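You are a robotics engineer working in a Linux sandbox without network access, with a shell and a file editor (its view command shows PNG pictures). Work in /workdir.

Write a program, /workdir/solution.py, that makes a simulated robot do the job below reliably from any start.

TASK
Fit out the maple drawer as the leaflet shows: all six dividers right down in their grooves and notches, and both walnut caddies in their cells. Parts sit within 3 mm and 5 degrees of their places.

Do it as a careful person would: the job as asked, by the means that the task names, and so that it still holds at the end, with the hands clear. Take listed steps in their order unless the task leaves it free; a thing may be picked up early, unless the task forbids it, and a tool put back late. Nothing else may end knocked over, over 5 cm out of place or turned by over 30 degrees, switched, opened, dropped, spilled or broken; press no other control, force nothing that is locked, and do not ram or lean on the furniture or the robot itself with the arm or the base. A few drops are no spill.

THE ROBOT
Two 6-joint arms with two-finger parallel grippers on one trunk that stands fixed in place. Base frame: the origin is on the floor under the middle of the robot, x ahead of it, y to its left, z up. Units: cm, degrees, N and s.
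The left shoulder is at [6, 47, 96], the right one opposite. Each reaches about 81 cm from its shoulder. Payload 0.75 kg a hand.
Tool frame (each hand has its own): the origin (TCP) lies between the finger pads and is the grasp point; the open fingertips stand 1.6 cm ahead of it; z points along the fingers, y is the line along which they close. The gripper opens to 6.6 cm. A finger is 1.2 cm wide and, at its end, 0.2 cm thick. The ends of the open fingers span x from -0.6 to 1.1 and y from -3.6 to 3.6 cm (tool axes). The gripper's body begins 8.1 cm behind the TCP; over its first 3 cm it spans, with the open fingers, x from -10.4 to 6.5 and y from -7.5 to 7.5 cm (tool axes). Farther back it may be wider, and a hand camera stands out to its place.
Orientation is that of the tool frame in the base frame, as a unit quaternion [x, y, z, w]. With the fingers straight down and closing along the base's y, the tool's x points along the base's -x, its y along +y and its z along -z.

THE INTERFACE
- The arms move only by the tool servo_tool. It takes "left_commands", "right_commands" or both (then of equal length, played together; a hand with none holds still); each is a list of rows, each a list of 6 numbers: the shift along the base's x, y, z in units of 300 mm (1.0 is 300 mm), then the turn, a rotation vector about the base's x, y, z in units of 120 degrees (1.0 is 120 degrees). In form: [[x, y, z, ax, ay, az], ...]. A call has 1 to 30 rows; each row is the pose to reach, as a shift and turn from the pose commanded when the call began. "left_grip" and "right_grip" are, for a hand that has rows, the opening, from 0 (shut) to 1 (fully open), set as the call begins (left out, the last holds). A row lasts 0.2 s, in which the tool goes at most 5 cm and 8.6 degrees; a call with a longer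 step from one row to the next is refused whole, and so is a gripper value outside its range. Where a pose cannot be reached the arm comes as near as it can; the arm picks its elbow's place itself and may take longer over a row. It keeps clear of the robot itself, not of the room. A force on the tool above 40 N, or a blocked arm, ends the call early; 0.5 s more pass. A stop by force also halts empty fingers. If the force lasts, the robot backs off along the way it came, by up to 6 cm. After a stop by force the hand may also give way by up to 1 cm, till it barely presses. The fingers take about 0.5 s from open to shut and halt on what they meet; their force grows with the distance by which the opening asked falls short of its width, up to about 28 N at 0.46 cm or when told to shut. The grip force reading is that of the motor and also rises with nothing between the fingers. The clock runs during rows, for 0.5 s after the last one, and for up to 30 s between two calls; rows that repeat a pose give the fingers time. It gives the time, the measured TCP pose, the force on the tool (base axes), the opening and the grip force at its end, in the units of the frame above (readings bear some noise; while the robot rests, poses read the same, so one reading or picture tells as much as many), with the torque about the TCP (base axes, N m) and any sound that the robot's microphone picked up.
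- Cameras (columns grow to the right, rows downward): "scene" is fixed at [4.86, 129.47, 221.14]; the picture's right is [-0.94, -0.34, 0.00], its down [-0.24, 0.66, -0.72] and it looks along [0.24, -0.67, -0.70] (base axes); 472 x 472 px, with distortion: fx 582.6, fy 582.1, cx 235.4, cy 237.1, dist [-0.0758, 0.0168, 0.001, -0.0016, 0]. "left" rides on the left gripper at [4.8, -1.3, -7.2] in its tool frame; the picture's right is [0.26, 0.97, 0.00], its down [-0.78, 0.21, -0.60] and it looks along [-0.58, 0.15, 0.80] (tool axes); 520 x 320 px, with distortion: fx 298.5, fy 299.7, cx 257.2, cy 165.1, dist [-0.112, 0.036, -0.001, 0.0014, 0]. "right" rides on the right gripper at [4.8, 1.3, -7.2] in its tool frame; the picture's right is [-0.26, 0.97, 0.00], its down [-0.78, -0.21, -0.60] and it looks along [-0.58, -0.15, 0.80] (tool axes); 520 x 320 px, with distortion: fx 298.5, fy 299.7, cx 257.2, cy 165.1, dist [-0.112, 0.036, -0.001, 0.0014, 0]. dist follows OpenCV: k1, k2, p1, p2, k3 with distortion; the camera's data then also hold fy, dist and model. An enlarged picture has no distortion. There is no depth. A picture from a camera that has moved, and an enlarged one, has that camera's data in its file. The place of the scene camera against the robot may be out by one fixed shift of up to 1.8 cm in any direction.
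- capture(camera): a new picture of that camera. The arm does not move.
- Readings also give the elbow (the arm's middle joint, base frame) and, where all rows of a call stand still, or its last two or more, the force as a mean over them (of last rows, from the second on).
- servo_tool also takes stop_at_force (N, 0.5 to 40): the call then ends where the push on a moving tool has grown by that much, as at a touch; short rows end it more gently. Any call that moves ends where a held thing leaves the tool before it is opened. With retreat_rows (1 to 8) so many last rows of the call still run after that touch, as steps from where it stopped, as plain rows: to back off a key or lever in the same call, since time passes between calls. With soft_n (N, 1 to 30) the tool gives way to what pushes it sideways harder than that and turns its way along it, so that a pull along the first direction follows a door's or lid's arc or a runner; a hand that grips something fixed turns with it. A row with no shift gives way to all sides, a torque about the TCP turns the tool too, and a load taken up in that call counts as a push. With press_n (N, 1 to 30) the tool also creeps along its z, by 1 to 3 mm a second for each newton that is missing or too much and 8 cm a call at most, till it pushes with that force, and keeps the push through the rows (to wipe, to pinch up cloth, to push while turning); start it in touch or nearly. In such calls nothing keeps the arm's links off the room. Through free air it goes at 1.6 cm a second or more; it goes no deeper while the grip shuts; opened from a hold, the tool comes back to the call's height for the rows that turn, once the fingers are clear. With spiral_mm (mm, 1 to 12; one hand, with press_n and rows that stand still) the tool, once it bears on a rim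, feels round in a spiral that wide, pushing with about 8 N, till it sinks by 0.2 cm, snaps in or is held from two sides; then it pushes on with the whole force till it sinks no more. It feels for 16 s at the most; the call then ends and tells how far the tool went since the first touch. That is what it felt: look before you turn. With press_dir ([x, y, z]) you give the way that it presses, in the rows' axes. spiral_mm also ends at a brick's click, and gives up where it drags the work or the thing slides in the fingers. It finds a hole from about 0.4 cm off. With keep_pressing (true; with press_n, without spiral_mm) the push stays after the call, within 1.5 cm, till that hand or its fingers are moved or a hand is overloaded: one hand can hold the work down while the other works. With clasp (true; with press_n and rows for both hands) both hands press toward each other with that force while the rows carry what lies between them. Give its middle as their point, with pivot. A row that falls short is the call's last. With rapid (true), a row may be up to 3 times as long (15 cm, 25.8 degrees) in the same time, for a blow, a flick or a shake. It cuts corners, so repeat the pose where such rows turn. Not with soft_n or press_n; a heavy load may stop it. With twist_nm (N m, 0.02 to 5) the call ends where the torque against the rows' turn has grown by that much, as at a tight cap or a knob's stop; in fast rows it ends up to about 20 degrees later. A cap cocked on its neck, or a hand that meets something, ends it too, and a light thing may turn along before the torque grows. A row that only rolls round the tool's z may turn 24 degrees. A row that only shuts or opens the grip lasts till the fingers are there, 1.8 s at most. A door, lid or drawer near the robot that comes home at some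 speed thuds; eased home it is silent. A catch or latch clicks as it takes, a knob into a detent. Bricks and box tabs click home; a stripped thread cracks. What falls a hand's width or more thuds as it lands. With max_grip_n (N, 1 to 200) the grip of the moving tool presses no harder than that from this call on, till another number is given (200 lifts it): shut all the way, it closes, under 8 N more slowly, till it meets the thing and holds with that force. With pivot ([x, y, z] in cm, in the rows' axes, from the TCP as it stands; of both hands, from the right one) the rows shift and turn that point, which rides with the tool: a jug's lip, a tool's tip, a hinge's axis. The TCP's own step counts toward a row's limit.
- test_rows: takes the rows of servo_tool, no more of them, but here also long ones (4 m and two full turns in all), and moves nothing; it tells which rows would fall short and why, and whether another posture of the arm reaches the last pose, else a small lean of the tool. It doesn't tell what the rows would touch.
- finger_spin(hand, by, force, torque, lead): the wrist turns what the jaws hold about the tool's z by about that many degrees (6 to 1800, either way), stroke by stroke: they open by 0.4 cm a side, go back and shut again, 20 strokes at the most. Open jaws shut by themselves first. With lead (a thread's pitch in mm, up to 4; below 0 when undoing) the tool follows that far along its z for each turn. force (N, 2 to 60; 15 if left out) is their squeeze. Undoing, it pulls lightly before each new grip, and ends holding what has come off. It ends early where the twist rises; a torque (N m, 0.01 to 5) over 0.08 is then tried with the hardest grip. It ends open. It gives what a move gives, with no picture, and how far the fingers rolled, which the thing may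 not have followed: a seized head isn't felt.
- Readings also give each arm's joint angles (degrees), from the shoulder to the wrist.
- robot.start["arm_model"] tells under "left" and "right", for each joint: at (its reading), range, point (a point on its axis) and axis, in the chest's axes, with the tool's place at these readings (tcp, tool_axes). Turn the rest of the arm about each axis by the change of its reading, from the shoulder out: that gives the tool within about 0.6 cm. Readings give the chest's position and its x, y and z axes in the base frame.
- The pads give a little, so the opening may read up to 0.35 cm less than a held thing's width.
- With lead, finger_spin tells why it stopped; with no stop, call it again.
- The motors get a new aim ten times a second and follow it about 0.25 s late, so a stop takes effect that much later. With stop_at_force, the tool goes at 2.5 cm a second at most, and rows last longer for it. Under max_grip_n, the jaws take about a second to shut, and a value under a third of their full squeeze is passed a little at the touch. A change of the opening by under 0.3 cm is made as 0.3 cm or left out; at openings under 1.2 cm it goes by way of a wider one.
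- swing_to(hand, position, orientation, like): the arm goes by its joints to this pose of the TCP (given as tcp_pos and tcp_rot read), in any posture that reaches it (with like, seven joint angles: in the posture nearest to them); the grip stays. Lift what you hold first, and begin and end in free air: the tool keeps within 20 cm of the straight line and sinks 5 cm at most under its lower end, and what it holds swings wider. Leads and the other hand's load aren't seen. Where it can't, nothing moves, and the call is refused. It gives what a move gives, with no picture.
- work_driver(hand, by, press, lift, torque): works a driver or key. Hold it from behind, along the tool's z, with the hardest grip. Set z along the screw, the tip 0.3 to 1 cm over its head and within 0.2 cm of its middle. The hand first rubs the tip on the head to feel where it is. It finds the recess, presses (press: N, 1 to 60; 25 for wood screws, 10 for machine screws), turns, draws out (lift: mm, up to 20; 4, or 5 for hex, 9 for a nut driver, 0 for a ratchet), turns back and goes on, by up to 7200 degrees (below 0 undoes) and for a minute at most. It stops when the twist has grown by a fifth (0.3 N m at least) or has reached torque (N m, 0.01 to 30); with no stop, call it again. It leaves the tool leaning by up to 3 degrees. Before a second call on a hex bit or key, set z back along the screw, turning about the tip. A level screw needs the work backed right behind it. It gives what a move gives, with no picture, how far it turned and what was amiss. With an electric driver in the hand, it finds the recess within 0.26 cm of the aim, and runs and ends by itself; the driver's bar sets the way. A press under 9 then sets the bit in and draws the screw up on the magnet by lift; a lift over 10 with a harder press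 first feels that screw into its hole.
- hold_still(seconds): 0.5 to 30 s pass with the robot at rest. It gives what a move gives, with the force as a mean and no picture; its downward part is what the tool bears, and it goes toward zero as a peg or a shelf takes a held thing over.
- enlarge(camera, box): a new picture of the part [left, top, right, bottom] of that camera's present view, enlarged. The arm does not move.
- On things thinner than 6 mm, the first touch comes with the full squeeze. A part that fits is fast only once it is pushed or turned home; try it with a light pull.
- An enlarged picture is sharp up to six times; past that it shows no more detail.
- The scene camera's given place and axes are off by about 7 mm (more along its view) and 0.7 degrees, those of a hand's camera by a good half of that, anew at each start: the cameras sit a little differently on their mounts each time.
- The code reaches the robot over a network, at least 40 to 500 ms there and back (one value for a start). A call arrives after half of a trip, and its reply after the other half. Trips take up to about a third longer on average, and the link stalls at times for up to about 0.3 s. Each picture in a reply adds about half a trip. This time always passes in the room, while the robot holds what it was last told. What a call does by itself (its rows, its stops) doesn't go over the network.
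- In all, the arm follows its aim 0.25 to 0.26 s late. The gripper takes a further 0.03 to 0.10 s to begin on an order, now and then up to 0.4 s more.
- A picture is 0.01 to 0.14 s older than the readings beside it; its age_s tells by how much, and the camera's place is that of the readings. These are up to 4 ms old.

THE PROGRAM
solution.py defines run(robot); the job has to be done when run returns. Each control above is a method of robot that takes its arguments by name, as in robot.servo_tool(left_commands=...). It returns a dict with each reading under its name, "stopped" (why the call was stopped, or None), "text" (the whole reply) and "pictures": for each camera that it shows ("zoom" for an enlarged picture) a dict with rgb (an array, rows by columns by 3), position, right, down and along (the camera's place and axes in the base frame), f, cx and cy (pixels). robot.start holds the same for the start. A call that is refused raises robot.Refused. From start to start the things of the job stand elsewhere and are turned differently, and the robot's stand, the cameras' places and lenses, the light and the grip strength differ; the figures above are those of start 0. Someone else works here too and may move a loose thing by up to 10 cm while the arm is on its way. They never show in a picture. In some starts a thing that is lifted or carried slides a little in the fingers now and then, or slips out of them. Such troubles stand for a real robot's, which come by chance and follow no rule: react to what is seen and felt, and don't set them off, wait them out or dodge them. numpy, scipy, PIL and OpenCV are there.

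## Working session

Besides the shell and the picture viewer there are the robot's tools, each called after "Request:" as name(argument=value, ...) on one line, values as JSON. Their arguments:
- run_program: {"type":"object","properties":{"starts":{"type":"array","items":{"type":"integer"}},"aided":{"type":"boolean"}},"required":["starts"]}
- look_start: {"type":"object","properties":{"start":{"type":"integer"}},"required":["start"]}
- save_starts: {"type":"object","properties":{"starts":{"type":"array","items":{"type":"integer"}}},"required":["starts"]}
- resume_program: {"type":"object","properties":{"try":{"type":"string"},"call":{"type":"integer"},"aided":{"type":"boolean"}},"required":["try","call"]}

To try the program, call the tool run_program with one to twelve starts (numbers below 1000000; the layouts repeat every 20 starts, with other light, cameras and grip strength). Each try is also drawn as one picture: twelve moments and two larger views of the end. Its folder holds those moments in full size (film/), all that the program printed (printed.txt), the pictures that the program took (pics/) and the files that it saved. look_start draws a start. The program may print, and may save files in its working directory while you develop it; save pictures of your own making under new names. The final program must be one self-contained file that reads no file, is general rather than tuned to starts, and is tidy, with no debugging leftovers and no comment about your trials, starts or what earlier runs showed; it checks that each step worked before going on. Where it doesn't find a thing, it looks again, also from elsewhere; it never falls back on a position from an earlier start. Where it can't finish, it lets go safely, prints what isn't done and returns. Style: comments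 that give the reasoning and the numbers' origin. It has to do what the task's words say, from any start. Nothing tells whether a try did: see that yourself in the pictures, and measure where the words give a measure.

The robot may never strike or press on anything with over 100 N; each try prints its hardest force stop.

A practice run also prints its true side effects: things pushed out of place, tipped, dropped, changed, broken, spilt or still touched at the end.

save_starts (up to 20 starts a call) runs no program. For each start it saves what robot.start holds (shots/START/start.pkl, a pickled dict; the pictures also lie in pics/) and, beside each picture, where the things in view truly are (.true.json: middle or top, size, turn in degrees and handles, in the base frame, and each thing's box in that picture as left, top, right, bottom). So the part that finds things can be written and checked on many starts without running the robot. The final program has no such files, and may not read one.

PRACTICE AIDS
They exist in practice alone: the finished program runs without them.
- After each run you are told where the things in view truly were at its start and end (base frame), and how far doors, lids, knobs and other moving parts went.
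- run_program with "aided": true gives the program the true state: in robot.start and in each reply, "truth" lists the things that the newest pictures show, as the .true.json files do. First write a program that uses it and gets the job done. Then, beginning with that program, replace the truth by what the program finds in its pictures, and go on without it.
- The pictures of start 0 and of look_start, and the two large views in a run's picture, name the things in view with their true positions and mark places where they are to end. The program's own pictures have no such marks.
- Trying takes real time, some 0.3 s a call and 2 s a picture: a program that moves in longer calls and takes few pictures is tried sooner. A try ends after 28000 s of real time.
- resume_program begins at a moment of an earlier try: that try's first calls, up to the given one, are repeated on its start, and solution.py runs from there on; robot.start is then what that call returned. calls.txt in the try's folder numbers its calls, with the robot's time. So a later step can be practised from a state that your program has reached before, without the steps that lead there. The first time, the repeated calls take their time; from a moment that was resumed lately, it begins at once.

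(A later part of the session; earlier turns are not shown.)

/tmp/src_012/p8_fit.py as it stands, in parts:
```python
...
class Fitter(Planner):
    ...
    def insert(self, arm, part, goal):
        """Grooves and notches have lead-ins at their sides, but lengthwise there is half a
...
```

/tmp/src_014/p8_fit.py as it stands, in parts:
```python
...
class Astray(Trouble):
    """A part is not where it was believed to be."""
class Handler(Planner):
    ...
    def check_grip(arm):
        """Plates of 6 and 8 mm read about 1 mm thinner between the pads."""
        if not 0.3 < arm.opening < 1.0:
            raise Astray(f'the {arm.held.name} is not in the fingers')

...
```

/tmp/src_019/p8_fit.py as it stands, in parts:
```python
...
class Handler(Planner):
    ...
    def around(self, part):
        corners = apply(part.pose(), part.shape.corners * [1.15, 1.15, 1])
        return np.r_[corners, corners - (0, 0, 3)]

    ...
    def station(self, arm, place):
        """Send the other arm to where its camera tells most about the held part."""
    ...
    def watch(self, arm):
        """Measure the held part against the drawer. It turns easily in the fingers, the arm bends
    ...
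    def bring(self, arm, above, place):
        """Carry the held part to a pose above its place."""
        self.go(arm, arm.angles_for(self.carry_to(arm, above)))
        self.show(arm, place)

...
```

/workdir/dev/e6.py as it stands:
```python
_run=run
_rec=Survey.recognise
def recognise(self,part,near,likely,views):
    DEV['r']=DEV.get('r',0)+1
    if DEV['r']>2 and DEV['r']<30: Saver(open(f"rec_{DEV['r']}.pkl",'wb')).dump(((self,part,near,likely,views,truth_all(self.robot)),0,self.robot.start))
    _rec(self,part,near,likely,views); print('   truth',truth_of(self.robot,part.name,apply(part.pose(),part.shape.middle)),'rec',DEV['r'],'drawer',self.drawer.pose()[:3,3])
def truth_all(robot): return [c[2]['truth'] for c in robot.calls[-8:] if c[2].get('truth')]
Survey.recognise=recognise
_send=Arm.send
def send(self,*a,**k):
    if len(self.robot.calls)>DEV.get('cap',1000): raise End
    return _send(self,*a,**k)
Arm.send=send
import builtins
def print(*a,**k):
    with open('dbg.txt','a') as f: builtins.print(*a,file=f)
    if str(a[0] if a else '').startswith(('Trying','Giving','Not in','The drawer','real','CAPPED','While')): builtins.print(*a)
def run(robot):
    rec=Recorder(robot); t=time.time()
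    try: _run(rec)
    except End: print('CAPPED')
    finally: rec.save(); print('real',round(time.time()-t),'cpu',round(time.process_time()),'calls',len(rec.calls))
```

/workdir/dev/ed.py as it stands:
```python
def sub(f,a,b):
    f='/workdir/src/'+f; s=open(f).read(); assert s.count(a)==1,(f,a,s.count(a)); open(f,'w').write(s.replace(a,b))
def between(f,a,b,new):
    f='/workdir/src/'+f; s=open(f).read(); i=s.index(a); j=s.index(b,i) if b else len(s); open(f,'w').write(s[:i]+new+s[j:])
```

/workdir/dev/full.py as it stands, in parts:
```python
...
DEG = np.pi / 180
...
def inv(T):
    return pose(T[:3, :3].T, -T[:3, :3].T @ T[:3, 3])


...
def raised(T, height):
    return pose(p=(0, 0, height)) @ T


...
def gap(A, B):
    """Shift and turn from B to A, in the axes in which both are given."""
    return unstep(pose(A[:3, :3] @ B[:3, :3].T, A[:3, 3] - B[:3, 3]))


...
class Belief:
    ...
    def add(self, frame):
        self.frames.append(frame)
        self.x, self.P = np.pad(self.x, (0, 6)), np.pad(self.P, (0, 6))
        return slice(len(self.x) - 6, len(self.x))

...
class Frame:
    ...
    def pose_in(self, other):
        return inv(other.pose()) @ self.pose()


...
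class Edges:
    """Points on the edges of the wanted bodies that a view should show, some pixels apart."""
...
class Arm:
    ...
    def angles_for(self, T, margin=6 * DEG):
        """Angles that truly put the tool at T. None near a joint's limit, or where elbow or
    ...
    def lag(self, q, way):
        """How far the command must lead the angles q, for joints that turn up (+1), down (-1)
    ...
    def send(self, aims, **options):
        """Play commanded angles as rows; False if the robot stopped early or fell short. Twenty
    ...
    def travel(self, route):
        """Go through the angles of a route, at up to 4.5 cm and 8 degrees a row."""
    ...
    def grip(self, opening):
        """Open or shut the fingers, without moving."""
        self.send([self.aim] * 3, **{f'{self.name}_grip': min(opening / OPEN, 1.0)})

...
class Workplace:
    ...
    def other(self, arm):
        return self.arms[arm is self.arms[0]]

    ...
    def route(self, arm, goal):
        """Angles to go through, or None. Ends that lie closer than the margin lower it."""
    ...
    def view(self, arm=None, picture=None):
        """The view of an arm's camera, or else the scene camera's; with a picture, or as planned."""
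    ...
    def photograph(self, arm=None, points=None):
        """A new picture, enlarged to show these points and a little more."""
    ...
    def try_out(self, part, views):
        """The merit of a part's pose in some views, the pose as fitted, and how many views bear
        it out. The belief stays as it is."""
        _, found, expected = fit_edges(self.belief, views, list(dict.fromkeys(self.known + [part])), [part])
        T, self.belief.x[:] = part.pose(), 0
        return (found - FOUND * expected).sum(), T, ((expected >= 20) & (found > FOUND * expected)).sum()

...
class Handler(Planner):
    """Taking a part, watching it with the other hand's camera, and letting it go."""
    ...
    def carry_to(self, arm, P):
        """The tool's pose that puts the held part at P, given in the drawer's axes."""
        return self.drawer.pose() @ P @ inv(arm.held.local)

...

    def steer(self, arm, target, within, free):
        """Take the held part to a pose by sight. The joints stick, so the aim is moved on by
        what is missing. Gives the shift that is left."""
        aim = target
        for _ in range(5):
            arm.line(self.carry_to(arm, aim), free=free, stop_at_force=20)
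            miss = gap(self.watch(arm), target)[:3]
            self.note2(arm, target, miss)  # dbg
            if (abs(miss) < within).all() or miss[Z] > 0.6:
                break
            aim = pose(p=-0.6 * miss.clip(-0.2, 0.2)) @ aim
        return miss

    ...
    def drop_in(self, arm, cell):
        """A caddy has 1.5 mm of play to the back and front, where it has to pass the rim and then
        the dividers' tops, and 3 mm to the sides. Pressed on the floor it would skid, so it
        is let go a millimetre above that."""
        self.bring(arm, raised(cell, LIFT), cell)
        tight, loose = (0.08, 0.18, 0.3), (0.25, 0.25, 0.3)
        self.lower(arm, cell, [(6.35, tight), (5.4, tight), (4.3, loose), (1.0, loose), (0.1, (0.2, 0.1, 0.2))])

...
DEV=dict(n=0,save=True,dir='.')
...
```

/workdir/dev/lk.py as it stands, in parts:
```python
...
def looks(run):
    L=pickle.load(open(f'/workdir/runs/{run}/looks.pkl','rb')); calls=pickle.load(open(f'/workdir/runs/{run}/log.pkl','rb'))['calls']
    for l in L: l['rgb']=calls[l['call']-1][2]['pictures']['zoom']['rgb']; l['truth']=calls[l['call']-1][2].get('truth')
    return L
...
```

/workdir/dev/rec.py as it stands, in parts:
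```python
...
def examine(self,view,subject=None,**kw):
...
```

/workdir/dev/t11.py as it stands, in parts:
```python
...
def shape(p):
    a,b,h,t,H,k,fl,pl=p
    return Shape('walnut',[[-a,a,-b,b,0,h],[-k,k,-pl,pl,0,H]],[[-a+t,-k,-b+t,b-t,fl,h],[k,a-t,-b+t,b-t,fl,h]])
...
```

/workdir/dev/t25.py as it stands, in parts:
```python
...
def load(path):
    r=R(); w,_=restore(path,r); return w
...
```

```bash
cd /workdir/dev; cat t25.py | head -30; cat > t45.py <<'E'
import pickle,sys,numpy as np
np.set_printoptions(precision=2,suppress=True,linewidth=220)
L=pickle.load(open(f'../runs/{sys.argv[1]}/log.pkl','rb'))['calls']; side=sys.argv[2]
for n in range(int(sys.argv[3]),int(sys.argv[4])):
    name,kw,r=L[n]
    if name=='enlarge':
        t=[t for t in r.get('truth',[]) if 'caddy' in t['name']]
        if kw['camera']==side: print('      cam',np.array(r['pictures']['zoom']['position']),[ (x['centre'],x['tilt']) for x in t])
        continue
    print(n+1,name,np.array(r[side+'_tcp_pos']),np.array(r[side+'_joint angles']),np.array(r[side+'_force']),np.array(r[side+'_wrist_torque']))
E
python3 t45.py 019_start22 left 460 545
```

```text
from full import *
import sys
class R: 
    start=None; calls=[]
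def load(path):
    r=R(); w,_=restore(path,r); return w
if __name__=='__main__':
  for run in ('013_start20','013_start32'):
    w=load(f'../runs/{run}/state_0.pkl'); K=w.drawer.pose(); part=w.parts[0]
    print(run,unstep(K))
    for arm in w.arms:
        print(arm.name,'zeros',arm.links.zeros/DEG,'lim',(arm.links.limits/DEG).round().tolist(),arm.links.lengths,arm.links.crank/DEG)
        for along in (6,7.5,9,10.5,12,13):
            row=[]
            for lean in (30,35,40,45,50,55,60):
                best=None
                for s in (1,-1):
                  for flip in (0,np.pi):
                    G=pose(rot(Y,s*lean*DEG)@rot(Z,flip)@DOWN,(s*along,0,4))@pose(p=(-0.4,0,0))
                    T=K@places()[0][0]@G
                    qs=[arm.angles_for(raised(T,h),-20*DEG) for h in (0,LIFT)]
                    if all(q is not None for q in qs):
                        b=(min(min(q[2],q[2]+arm.links.zeros[2])-arm.links.crank for q in qs)/DEG,min(min(q[4],q[4]+arm.links.zeros[4]) for q in qs)/DEG)
                        if best is None or b>best: best=b
                row.append('%3.0f/%3.0f'%best if best else '   -   ')
            print('  ',along,*row)
      cam [46.96 -0.1  98.  ] [([29.0, 50.1, 78.0], 0), ([45.9, -1.6, 87.7], 1)]
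462 servo_tool [46.38 -1.76 86.31] [  58.2   55.5    0.    42.9  -27.6   68.1 -113.2] [-1.3  1.  -0.5] [-0.06  0.01 -0.02]
      cam [46.97 -0.48 95.04] [([29.0, 50.1, 78.0], 0), ([45.8, -1.8, 84.7], 0)]
466 servo_tool [46.55 -1.81 86.67] [  58.2   55.6    0.    42.2  -27.9   68.5 -113.2] [ 1.3 -2.   0.2] [ 0.01  0.03 -0.06]
      cam [47.02 -0.52 95.35] [([29.0, 50.1, 78.0], 0), ([45.9, -1.9, 85.0], 0)]
470 servo_tool [46.42 -1.54 85.16] [  58.    56.     0.    44.2  -27.9   66.8 -112.5] [ 2.4 -3.5 -1.5] [0.02 0.04 0.  ]
      cam [47.   -0.29 93.86] [([29.0, 50.1, 78.0], 0), ([45.8, -1.6, 83.5], 1)]
474 servo_tool [46.49 -1.76 85.62] [  58.1   56.     0.    43.4  -27.9   67.2 -112.7] [ 0.8 -0.9 -0.7] [ 0.02  0.05 -0.01]
      cam [47.01 -0.47 94.32] [([29.0, 50.1, 78.0], 0), ([45.9, -1.8, 84.0], 0)]
478 servo_tool [46.38 -1.66 84.37] [  58.1   56.3    0.    45.1  -28.1   65.4 -111.7] [ 0.1 -0.8 -0.7] [ 0.01  0.03 -0.01]
      cam [46.96 -0.33 93.07] [([29.0, 50.1, 78.0], 0), ([45.8, -1.7, 82.7], 0)]
482 servo_tool [46.4  -1.62 81.12] [  58.1   58.9    0.    46.4  -29.    62.1 -109.5] [-1.3  1.7 -0.7] [-0.07  0.   -0.01]
      cam [46.98 -0.34 89.85] [([29.0, 50.1, 78.0], 0), ([45.8, -1.7, 79.5], 0)]
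486 servo_tool [46.37 -1.64 80.29] [  58.1   59.5    0.    46.8  -29.2   61.  -109.2] [-1.   1.9 -0.3] [-0.05 -0.01  0.02]
      cam [46.93 -0.35 88.98] [([29.0, 50.1, 78.0], 0), ([45.7, -1.7, 78.6], 0)]
490 servo_tool [46.67 -2.03 80.25] [  58.    60.8    0.    44.3  -29.    61.9 -109.6] [-1.4  2.2  1.2] [ 0.1  -0.11 -0.01]
      cam [47.19 -0.74 88.96] [([29.0, 50.1, 78.0], 0), ([46.0, -2.1, 78.6], 0)]
494 servo_tool [46.71 -2.17 80.28] [  57.9   61.8    0.    42.2  -27.9   63.3 -110.7] [-6.6  8.7  3.8] [ 0.03 -0.18  0.  ]
      cam [47.38 -0.83 88.93] [([29.0, 50.1, 78.0], 0), ([46.1, -2.2, 78.6], 0)]
498 servo_tool [46.72 -2.19 80.25] [  58.3   61.2    0.    43.9  -29.9   61.8 -108.8] [-6.9  9.6  3.9] [ 0.02 -0.26  0.03]
      cam [47.17 -0.83 88.93] [([29.0, 50.1, 78.0], 0), ([46.1, -2.2, 78.6], 0)]
502 servo_tool [46.72 -2.19 80.23] [  58.4   60.8    0.    44.9  -30.7   61.  -107.9] [-0.5  0.9  6.1] [0.16 0.15 0.03]
      cam [47.07 -0.8  88.92] [([29.0, 50.1, 78.0], 0), ([46.1, -2.2, 78.6], 0)]
506 servo_tool [46.74 -2.14 80.65] [  58.1   60.5    0.    44.3  -29.2   61.8 -109.5] [ 0.  -0.5 -1.4] [0.09 0.05 0.04]
      cam [47.21 -0.8  89.5 ] [([29.0, 50.1, 78.0], 0), ([46.0, -2.2, 79.2], 1)]
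510 servo_tool [46.73 -2.16 80.22] [  58.4   60.6    0.    45.3  -30.7   60.6 -108.2] [-2.   2.2  2.5] [ 0.07 -0.14  0.  ]
      cam [47.07 -0.78 88.92] [([29.0, 50.1, 78.0], 0), ([46.1, -2.2, 78.6], 0)]
514 servo_tool [46.75 -2.19 80.2 ] [  58.6   60.9    0.    45.   -31.7   60.9 -107.3] [-10.3  10.8   8.5] [-0.04 -0.08  0.01]
      cam [46.95 -0.88 88.89] [([29.0, 50.1, 78.0], 0), ([46.1, -2.2, 78.6], 0)]
518 servo_tool [46.75 -2.2  80.18] [  59.    61.4    0.    44.5  -33.3   61.6 -106. ] [-1.8  1.4  4.8] [-0.06 -0.09 -0.09]
519 swing_to [46.74 -2.2  80.19] [  59.1   61.4    0.    44.5  -33.3   61.6 -106. ] [-0.6  1.6  0.5] [-0.14 -0.14 -0.09]
      cam [46.77 -0.97 88.91] [([29.0, 50.1, 78.0], 0), ([46.1, -2.2, 78.6], 0)]
523 servo_tool [46.7  -2.18 80.18] [  59.7   61.1    0.    45.9  -36.2   60.8 -103.5] [-2.   4.6  2.8] [-0.13 -0.11 -0.06]
524 swing_to [46.69 -2.13 80.2 ] [  59.7   61.1    0.    45.9  -36.2   61.1 -103.6] [-1.1  1.5 -0.4] [-0.12  0.01 -0.02]
      cam [46.38 -0.99 88.93] [([29.0, 50.1, 78.0], 0), ([46.0, -2.1, 78.7], 1)]
528 servo_tool [46.74 -2.22 80.12] [  60.1   61.     0.    46.9  -38.7   60.1 -101.2] [-1.8  3.1  0.6] [-0.16 -0.17 -0.1 ]
529 swing_to [46.71 -2.19 80.14] [  60.1   61.     0.    46.8  -38.5   60.3 -101.3] [-1.6  0.4  0. ] [-0.08  0.02 -0.08]
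      cam [46.13 -1.02 88.85] [([29.0, 50.1, 78.0], 0), ([46.1, -2.2, 78.6], 0)]
533 servo_tool [46.48 -2.19 80.5 ] [ 61.1  58.3   0.   53.6 -45.3  55.6 -94.6] [-2.4  2.7 -0.4] [-0.04  0.1  -0.04]
      cam [45.22 -0.89 89.19] [([29.0, 50.1, 78.0], 0), ([45.9, -2.2, 79.0], 4)]
537 servo_tool [46.54 -2.02 80.94] [ 60.8  57.3   0.   54.3 -44.1  55.2 -95.7] [-3.2  3.4 -0.4] [-0.05 -0.03 -0.01]
      cam [45.44 -0.63 89.57] [([29.0, 50.1, 78.0], 0), ([46.0, -2.1, 79.4], 3)]
541 servo_tool [46.61 -1.93 80.21] [ 59.9  58.5   0.   52.1 -39.7  56.1 -99.4] [ 1.3  0.1 -0.7] [ 0.02  0.03 -0.02]
      cam [46.01 -0.57 88.89] [([29.0, 50.1, 78.0], 0), ([46.0, -2.0, 78.7], 0)]
545 servo_tool [46.59 -1.98 80.19] [ 59.9  58.4   0.   52.2 -39.5  55.9 -99.3] [ 0.9 -2.3 -1.7] [ 0.   -0.05  0.  ]
```

```bash
cd /workdir/dev; cat > t46.py <<'E'
from full import *
import sys
L=pickle.load(open(f'../runs/{sys.argv[1]}/looks.pkl','rb'))
for l in L:
    if not int(sys.argv[2])<=l['n']<=int(sys.argv[3]): continue
    K0,K1=l['before'][1],l['poses'][1]; h=l['held'].index(True) if True in l['held'] else 1
    d=gap(inv(K1)@l['T'],inv(K0)@l['T0'])
    print(l['n'],l['cam'],'cam',10*d[:3],d[3:]/DEG,'part',10*(inv(K0)@l['before'][h])[:3,3],'->',10*(inv(K1)@l['poses'][h])[:3,3],'drawer',K1[:3,3])
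E
python3 t46.py 019_start22 231 248
```

```text
231 hand cam [-0.01  0.01  0.06] [-0.02 -0.01  0.  ] part [  92.49 -102.37   47.36] -> [  92.65 -102.06   47.23] drawer [37.25  8.46 75.16]
232 scene cam [-0.01 -0.   -0.03] [-0. -0.  0.] part [  92.65 -102.06   47.23] -> [  92.52 -102.02   47.25] drawer [37.25  8.46 75.16]
233 own cam [-0.07 -0.05  0.  ] [-0.01 -0.02  0.01] part [  92.14 -101.14   47.03] -> [  92.13 -101.24   47.09] drawer [37.25  8.46 75.16]
234 hand cam [-0.03 -0.01  0.03] [-0.   -0.    0.01] part [  92.57 -101.99   14.74] -> [  93.23 -101.92   14.93] drawer [37.26  8.46 75.16]
235 scene cam [-0.01 -0.   -0.02] [-0. -0.  0.] part [  93.23 -101.92   14.93] -> [  92.97 -101.75   14.84] drawer [37.26  8.46 75.16]
236 own cam [ 0.01 -0.18 -0.16] [-0.02 -0.02  0.02] part [  92.8  -101.16   14.93] -> [  92.52 -101.36   15.  ] drawer [37.26  8.46 75.16]
237 hand cam [0.03 0.02 0.03] [-0.   -0.01  0.01] part [  92.57 -102.23    6.56] -> [  93.14 -102.14   10.87] drawer [37.26  8.46 75.16]
238 scene cam [-0.02  0.01 -0.05] [-0. -0. -0.] part [  93.14 -102.14   10.87] -> [  92.06 -100.66    9.54] drawer [37.26  8.46 75.16]
239 own cam [-0.28 -0.06  1.62] [ 0.02 -0.   -0.01] part [ 91.39 -99.74   9.27] -> [ 91.33 -99.8    9.12] drawer [37.26  8.46 75.16]
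240 hand cam [-0.03  0.05  0.03] [ 0.   -0.01  0.01] part [  95.12 -104.72    8.8 ] -> [  95.16 -104.52   12.45] drawer [37.26  8.46 75.16]
241 scene cam [-0.02  0.01 -0.05] [-0. -0.  0.] part [  95.16 -104.52   12.45] -> [  94.42 -102.99   11.05] drawer [37.27  8.46 75.16]
242 own cam [0. 0. 0.] [0. 0. 0.] part [  93.72 -102.93   11.06] -> [  93.72 -102.93   11.06] drawer [37.27  8.46 75.16]
243 hand cam [-0.22  0.24  0.16] [0.01 0.01 0.02] part [  94.15 -104.7    11.37] -> [  94.72 -104.66   12.5 ] drawer [37.26  8.46 75.16]
244 scene cam [ 0.02 -0.01 -0.03] [ 0. -0. -0.] part [  94.72 -104.66   12.5 ] -> [  94.21 -103.73   12.02] drawer [37.25  8.44 75.17]
245 own cam [0. 0. 0.] [0. 0. 0.] part [  94.07 -102.89   11.42] -> [  94.07 -102.89   11.42] drawer [37.25  8.44 75.17]
246 hand cam [-0.18  0.16  0.08] [0.01 0.   0.01] part [  95.53 -104.37   11.42] -> [  97.12 -104.33   12.24] drawer [37.25  8.44 75.17]
247 scene cam [ 0.02 -0.   -0.03] [-0.  0. -0.] part [  97.12 -104.33   12.24] -> [  96.48 -103.5    11.6 ] drawer [37.23  8.43 75.18]
248 own cam [0. 0. 0.] [0. 0. 0.] part [  96.29 -102.55   11.09] -> [  96.29 -102.55   11.09] drawer [37.23  8.43 75.18]
```

```bash
cd /workdir; cat > /tmp/e1.py <<'E'
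import sys; sys.path.insert(0,'dev')
from ed import *
between('p8_fit.py','    def sees(self, part, arm):','    def watch(self, arm):','''    def pictures(self, part, arm):
        """A part as the free hand, the scene camera and the hand that works on it see it; each
        tells least about the direction of its own sight. The fullest view comes first, as it is
        the least likely to mistake an edge."""
        views = [self.photograph(camera, self.around(part) if camera is not arm else None)
                 for camera in (self.other(arm), None, arm)]
        return sorted(views, key=lambda view: -len(Edges(view, self.known, [part]).owner))

    def sees(self, part, arm):
        """Correct a part's pose by new pictures. True if more of them show it than miss it."""
        return sum(self.examine(view, part)[part] for view in self.pictures(part, arm)) > 0

''')
between('p8_fit.py','    def show(self, arm, place):','    def bring(self, arm, above, place):','''    def check_way_round(self, arm):
        """Notches or an open top may have been hidden where the held part lay; now they show."""
        part, views, merits = arm.held, self.pictures(arm.held, arm), []
        ways = [part.local @ flip for flip in part.shape.flips]
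        for part.local in ways:
            merits.append(self.try_out(part, views)[0])
        print('   flips', np.round(merits))  # dbg
        merits[0] = max(merits[0], 0) + 8       # another way has to fit, and better: a notch is worth 15 to 30
        part.local = ways[np.argmax(merits)]
        if np.argmax(merits):
            raise Astray(f'the {part.name} is held another way round')

    def show(self, arm, place):
        """Have a first look at the held part, from where the way to a place will be in view."""
        arm.check_grip()
        self.station(arm, place)
        if arm.held in self.dividers or arm.width > 1:      # a caddy pinched by its partition is upright
            self.check_way_round(arm)
        self.watch(arm)

''')
E
cat dev/ed.py; python3 /tmp/e1.py; dev/build.sh rec.py e6.py; grep -n 'def pictures' -A40 src/p8_fit.py | head -30; ls dev/*.pkl /tmp/*.pkl 2>/dev/null | head -20
```

```text
def sub(f,a,b):
    f='/workdir/src/'+f; s=open(f).read(); assert s.count(a)==1,(f,a,s.count(a)); open(f,'w').write(s.replace(a,b))
def between(f,a,b,new):
    f='/workdir/src/'+f; s=open(f).read(); i=s.index(a); j=s.index(b,i) if b else len(s); open(f,'w').write(s[:i]+new+s[j:])
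99:    def pictures(self, part, arm):
100-        """A part as the free hand, the scene camera and the hand that works on it see it; each
101-        tells least about the direction of its own sight. The fullest view comes first, as it is
102-        the least likely to mistake an edge."""
103-        views = [self.photograph(camera, self.around(part) if camera is not arm else None)
104-                 for camera in (self.other(arm), None, arm)]
105-        return sorted(views, key=lambda view: -len(Edges(view, self.known, [part]).owner))
106-
107-    def sees(self, part, arm):
108-        """Correct a part's pose by new pictures. True if more of them show it than miss it."""
109-        return sum(self.examine(view, part)[part] for view in self.pictures(part, arm)) > 0
110-
111-    def watch(self, arm):
112-        """Measure the held part against the drawer. It turns easily in the fingers, the arm bends
113-        under a push, and what is fitted has play. Gives the part's pose in the drawer's axes."""
114-        part = arm.held
115-        arm.hand.loosen(0.5 * arm.WANDER)
116-        for divider in self.dividers:
117-            if divider.seat is not None:
118-                divider.relax(0.8, SEATED, divider.seat)
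119-        for slip in (1, 5, 12, 12):
120-            arm.check_grip()
121-            if slip > 5:
122-                self.station(arm, part.pose_in(self.drawer))
123-            part.loosen(slip * spread((0.1, 0.005, 0.1), (0.05, 1.2, 0.05)), inv(part.local))
124-            if self.sees(part, arm):
125-                return part.pose_in(self.drawer)
126-        raise Trouble(f'the {part.name} is not seen in the fingers')
127-
128-    def carry_to(self, arm, P):
/tmp/bench0.pkl
/tmp/bench1.pkl
/tmp/cover1.pkl
/tmp/drops1.pkl
/tmp/lag.pkl
/tmp/log.pkl
/tmp/looks.pkl
/tmp/scenes.pkl
/tmp/state_0.pkl
/tmp/state_loc_011_start1.pkl
/tmp/state_loc_011_start4.pkl
/tmp/state_x.pkl
dev/fix12.pkl
dev/fix3.pkl
dev/fix6.pkl
dev/lag.pkl
```

```bash
cd /workdir/dev; cat > cad.py <<'E'
import re,sys,glob,numpy as np,collections
np.set_printoptions(precision=1,suppress=True,linewidth=200)
LAY={**{k:(51.5,-1.5) for k in(0,12,18)},**{k:(41.5,-1.5) for k in(1,3,9)},**{k:(36.5,-1.5) for k in(4,5,15)},**{k:(36.5,8.5) for k in(2,14,19)},7:(41.5,8.5),6:(36.5,13.5),13:(36.5,13.5),17:(41.5,13.5),8:(36.5,3.5),10:(36.5,3.5),16:(41.5,3.5),11:(36.5,-6.5)}
E=collections.defaultdict(list)
for f in sorted(glob.glob(f'../runs/{sys.argv[1]}_*/dbg.txt')):
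    s=int(f.split('start')[1].split('/')[0]); bx,by=LAY[s%20]; n=0
    for l in open(f):
        m=re.match(r'@@ h +(\S+) miss \[(.*?)\] lean \S+ \[.*?\] \[(.*?)\]',l)
        if not m: continue
        h=float(m[1]); miss=np.array(m[2].split(),float); t=np.array(m[3].split(','),float)
        if abs(t[0]-bx-9.35)>1.5 or h not in (63.5,54,43,10,1): continue
        true=10*(t-[bx+9.35,by+10.35*np.sign(t[1]-by),78.6])-[0,0,h]
        E[h].append(miss-true); n+=1
        if abs(miss-true).max()>2: print(s,h,miss,true)
for h,e in E.items(): e=np.array(e); print(h,len(e),'mean',e.mean(0),'sd',e.std(0),'max',abs(e).max(0))
E
python3 cad.py 019; python3 - <<'E'
import pickle
r=pickle.load(open('/tmp/cover1.pkl','rb')); print(len(r)); c=pickle.load(open('/tmp/drops1.pkl','rb'))
import numpy as np
from scipy.spatial.transform import Rotation
np.set_printoptions(precision=1,suppress=True)
for n,s in r:
    if s[-1] in('NONE','LOOP','NOMEET'): print(n,c[n][0],c[n][1],c[n][2][:3,3],Rotation.from_matrix(c[n][2][:3,:3]).as_euler('xyz',True).round(),s)
E
```

```text
22 1.0 [-2.2  3.7  2.1] [-1.5  1.5 -1. ]
22 1.0 [0.2 0.6 4.1] [ 1.5 -2.5 -1. ]
22 1.0 [0.6 0.6 4.4] [ 2.5 -3.5 -1. ]
22 1.0 [2.8 0.9 4.1] [ 2.5 -3.5 -1. ]
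22 1.0 [-0.4  0.8  4.2] [ 2.5 -3.5 -1. ]
22 10.0 [-0.7  0.2  0.6] [ 1.5 -3.5 -4. ]
22 1.0 [-3.6  0.8  5. ] [ 2.5 -3.5 -1. ]
22 1.0 [-4.1  0.7  4.7] [ 2.5 -3.5 -1. ]
22 1.0 [-5.1  1.4  5.5] [ 2.5 -3.5 -1. ]
22 1.0 [-5.   2.9  5.5] [ 1.5 -2.5  0. ]
22 1.0 [-4.1  2.8  3.8] [ 2.5 -3.5 -1. ]
22 10.0 [-0.9 -0.9 -3.5] [ 0.5 -3.5 -6. ]
30 1.0 [-2.   1.3 -0.6] [ 1.5  1.5 -1. ]
30 1.0 [-2.6  1.3  0.5] [1.5 1.5 0. ]
63.5 56 mean [0.2 0.2 0.1] sd [0.4 0.6 0.4] max [1.1 1.3 1. ]
54.0 37 mean [0.3 0.2 0.2] sd [0.6 0.5 0.4] max [1.7 1.3 1.1]
43.0 26 mean [0.1 0.2 0.1] sd [0.4 0.4 0.4] max [1.1 1.3 0.9]
10.0 28 mean [-0.2  0.4  0.3] sd [0.7 0.9 1. ] max [2.2 3.7 4.6]
1.0 44 mean [-1.2  1.1  1.2] sd [2.2 1.9 2.3] max [7.6 6.3 6.5]
256
1 014_start20 0 [ 7.8 16.6  0.3] [-76.   0.  -1.] ['NONE']
5 014_start20 0 [ 9.  18.2  0.2] [-50.   0.   0.] ['NONE']
11 014_start20 0 [ 30.4 -10.6  -0.9] [ 90.  -0. -75.] ['NONE']
15 014_start20 0 [ 7.9 11.9  0.7] [86.  2.  1.] ['NONE']
28 014_start20 1 [ 1.4 20.3  0.2] [35.  0. -3.] ['NONE']
68 014_start20 4 [-7.6 -3.4  4.2] [  80.  -42. -134.] ['NONE']
75 014_start20 4 [-7.4  6.5  3.7] [-75. -34. -25.] ['NONE']
78 014_start20 4 [  0.1 -19.8   0.1] [-15.  -0. -21.] ['NONE']
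85 014_start20 5 [ -0.8 -37.3   0.3] [-65.  -0.   1.] ['drag33', 'drag33', 'drag33', 'drag33', 'drag34', 'drag34', 'LOOP']
89 014_start20 5 [ -4.7 -21.4   0.3] [-63.  -0.  -4.] ['drag34', 'drag33', 'drag33', 'drag33', 'drag34', 'drag33', 'LOOP']
129 014_start31 0 [ 1.9 25.4  0.1] [28.  0.  0.] ['NONE']
133 014_start31 0 [ 3.9 19.1  0.1] [23.  0.  1.] ['NONE']
145 014_start31 1 [ 0.1 21.2  0.3] [68.  0.  0.] ['drag34', 'drag35', 'drag33', 'drag33', 'drag33', 'drag33', 'LOOP']
164 014_start31 2 [  1.3 -19.9   0.2] [-39.   0.   0.] ['NONE']
189 014_start31 3 [  1.7 -19.5   0.2] [-33.   0.   0.] ['NONE']
203 014_start31 4 [  5.2 -17.5   0.3] [72. -0. -0.] ['drag33', 'drag34', 'drag34', 'drag34', 'drag34', 'drag34', 'LOOP']
214 014_start31 5 [ -0.3 -33.4   1.9] [-109.   -0.   -3.] ['drag33', 'drag34', 'drag33', 'drag33', 'drag33', 'drag33', 'LOOP']
```

```bash
cd /workdir; cat > /tmp/e2.py <<'E'
import sys; sys.path.insert(0,'dev')
from ed import *
sub('p8_fit.py','''    def steer(self, arm, target, within, free):
        """Take the held part to a pose by sight. The joints stick, so the aim is moved on by
        what is missing. Gives the shift that is left."""''','''    def steer(self, arm, target, within, free, look=True):
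        """Take the held part to a pose, by sight or by the readings. The joints stick, so the aim
        is moved on by what is missing. Gives the shift that is left."""''')
sub('p8_fit.py','''            miss = gap(self.watch(arm), target)[:3]''','''            miss = gap(self.watch(arm) if look else arm.held.pose_in(self.drawer), target)[:3]''')
sub('p8_fit.py','''        the dividers' tops, and 3 mm to the sides. Pressed on the floor it would skid, so it
        is let go a millimetre above that."""''','''        the dividers' tops, and 3 mm to the sides. Below their tops it hardly shows, so the last
        centimetre goes by the readings. Pressed on the floor it would skid, so it is let go a
        millimetre above that."""''')
sub('p8_fit.py','''(1.0, loose), (0.1, (0.2, 0.1, 0.2))])''','''(1.0, loose)])
        self.steer(arm, raised(cell, 0.1), (0.2, 0.1, 0.15), free=False, look=False)''')
E
python3 /tmp/e2.py; cat > dev/e8.py <<'E'
# practice drops: the fingers are opened part-way along a carry, to have fallen parts to work on
import random
_bring=Handler.bring
DEV['cap']=1700
def bring(self,arm,above,place):
    part=arm.held
    if 'rng' not in DEV:
        S=self.robot.start['pictures']['scene']; R=DEV['rng']=random.Random(int(1000*abs(S['position'][0]))+int(S['f']*100)); DEV['dropped']=set(); DEV['which']=R.sample(range(8),NDROP)
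    R=DEV['rng']
    if part not in DEV['dropped'] and self.parts.index(part) in DEV['which']:
        DEV['dropped'].add(part); goal=arm.angles_for(self.carry_to(arm,above)); route=self.route(arm,goal)
        if route:
            pts=np.concatenate([np.linspace(a,b,30) for a,b in zip([arm.q]+route,route)]); share=R.choice([0,R.random(),R.random(),R.random(),R.random()])
            k=int(share*(len(pts)-1)); print('While practising: drop of',part.name,'at',round(share,2),'call',len(self.robot.calls))
            if k>2: arm.travel([route[j] for j in range(k//30)]+[pts[k]])
            nxt=pts[min(k+6,len(pts)-1)] if k>2 else arm.q
            aims=np.linspace(arm.aim,nxt+arm.lag(nxt,0),6)[1:]; arm.goal=nxt
            arm.send(aims,**{f'{arm.name}_grip':R.choice([0.2,0.3,0.5])}); arm.grip(0); arm.check_grip()
    return _bring(self,arm,above,place)
Handler.bring=bring
NDROP=4
E
dev/build.sh rec.py e6.py e8.py; cp dev/full.py dev/full20.py; cp -r src /tmp/src_020
```

```text
(no output)
```

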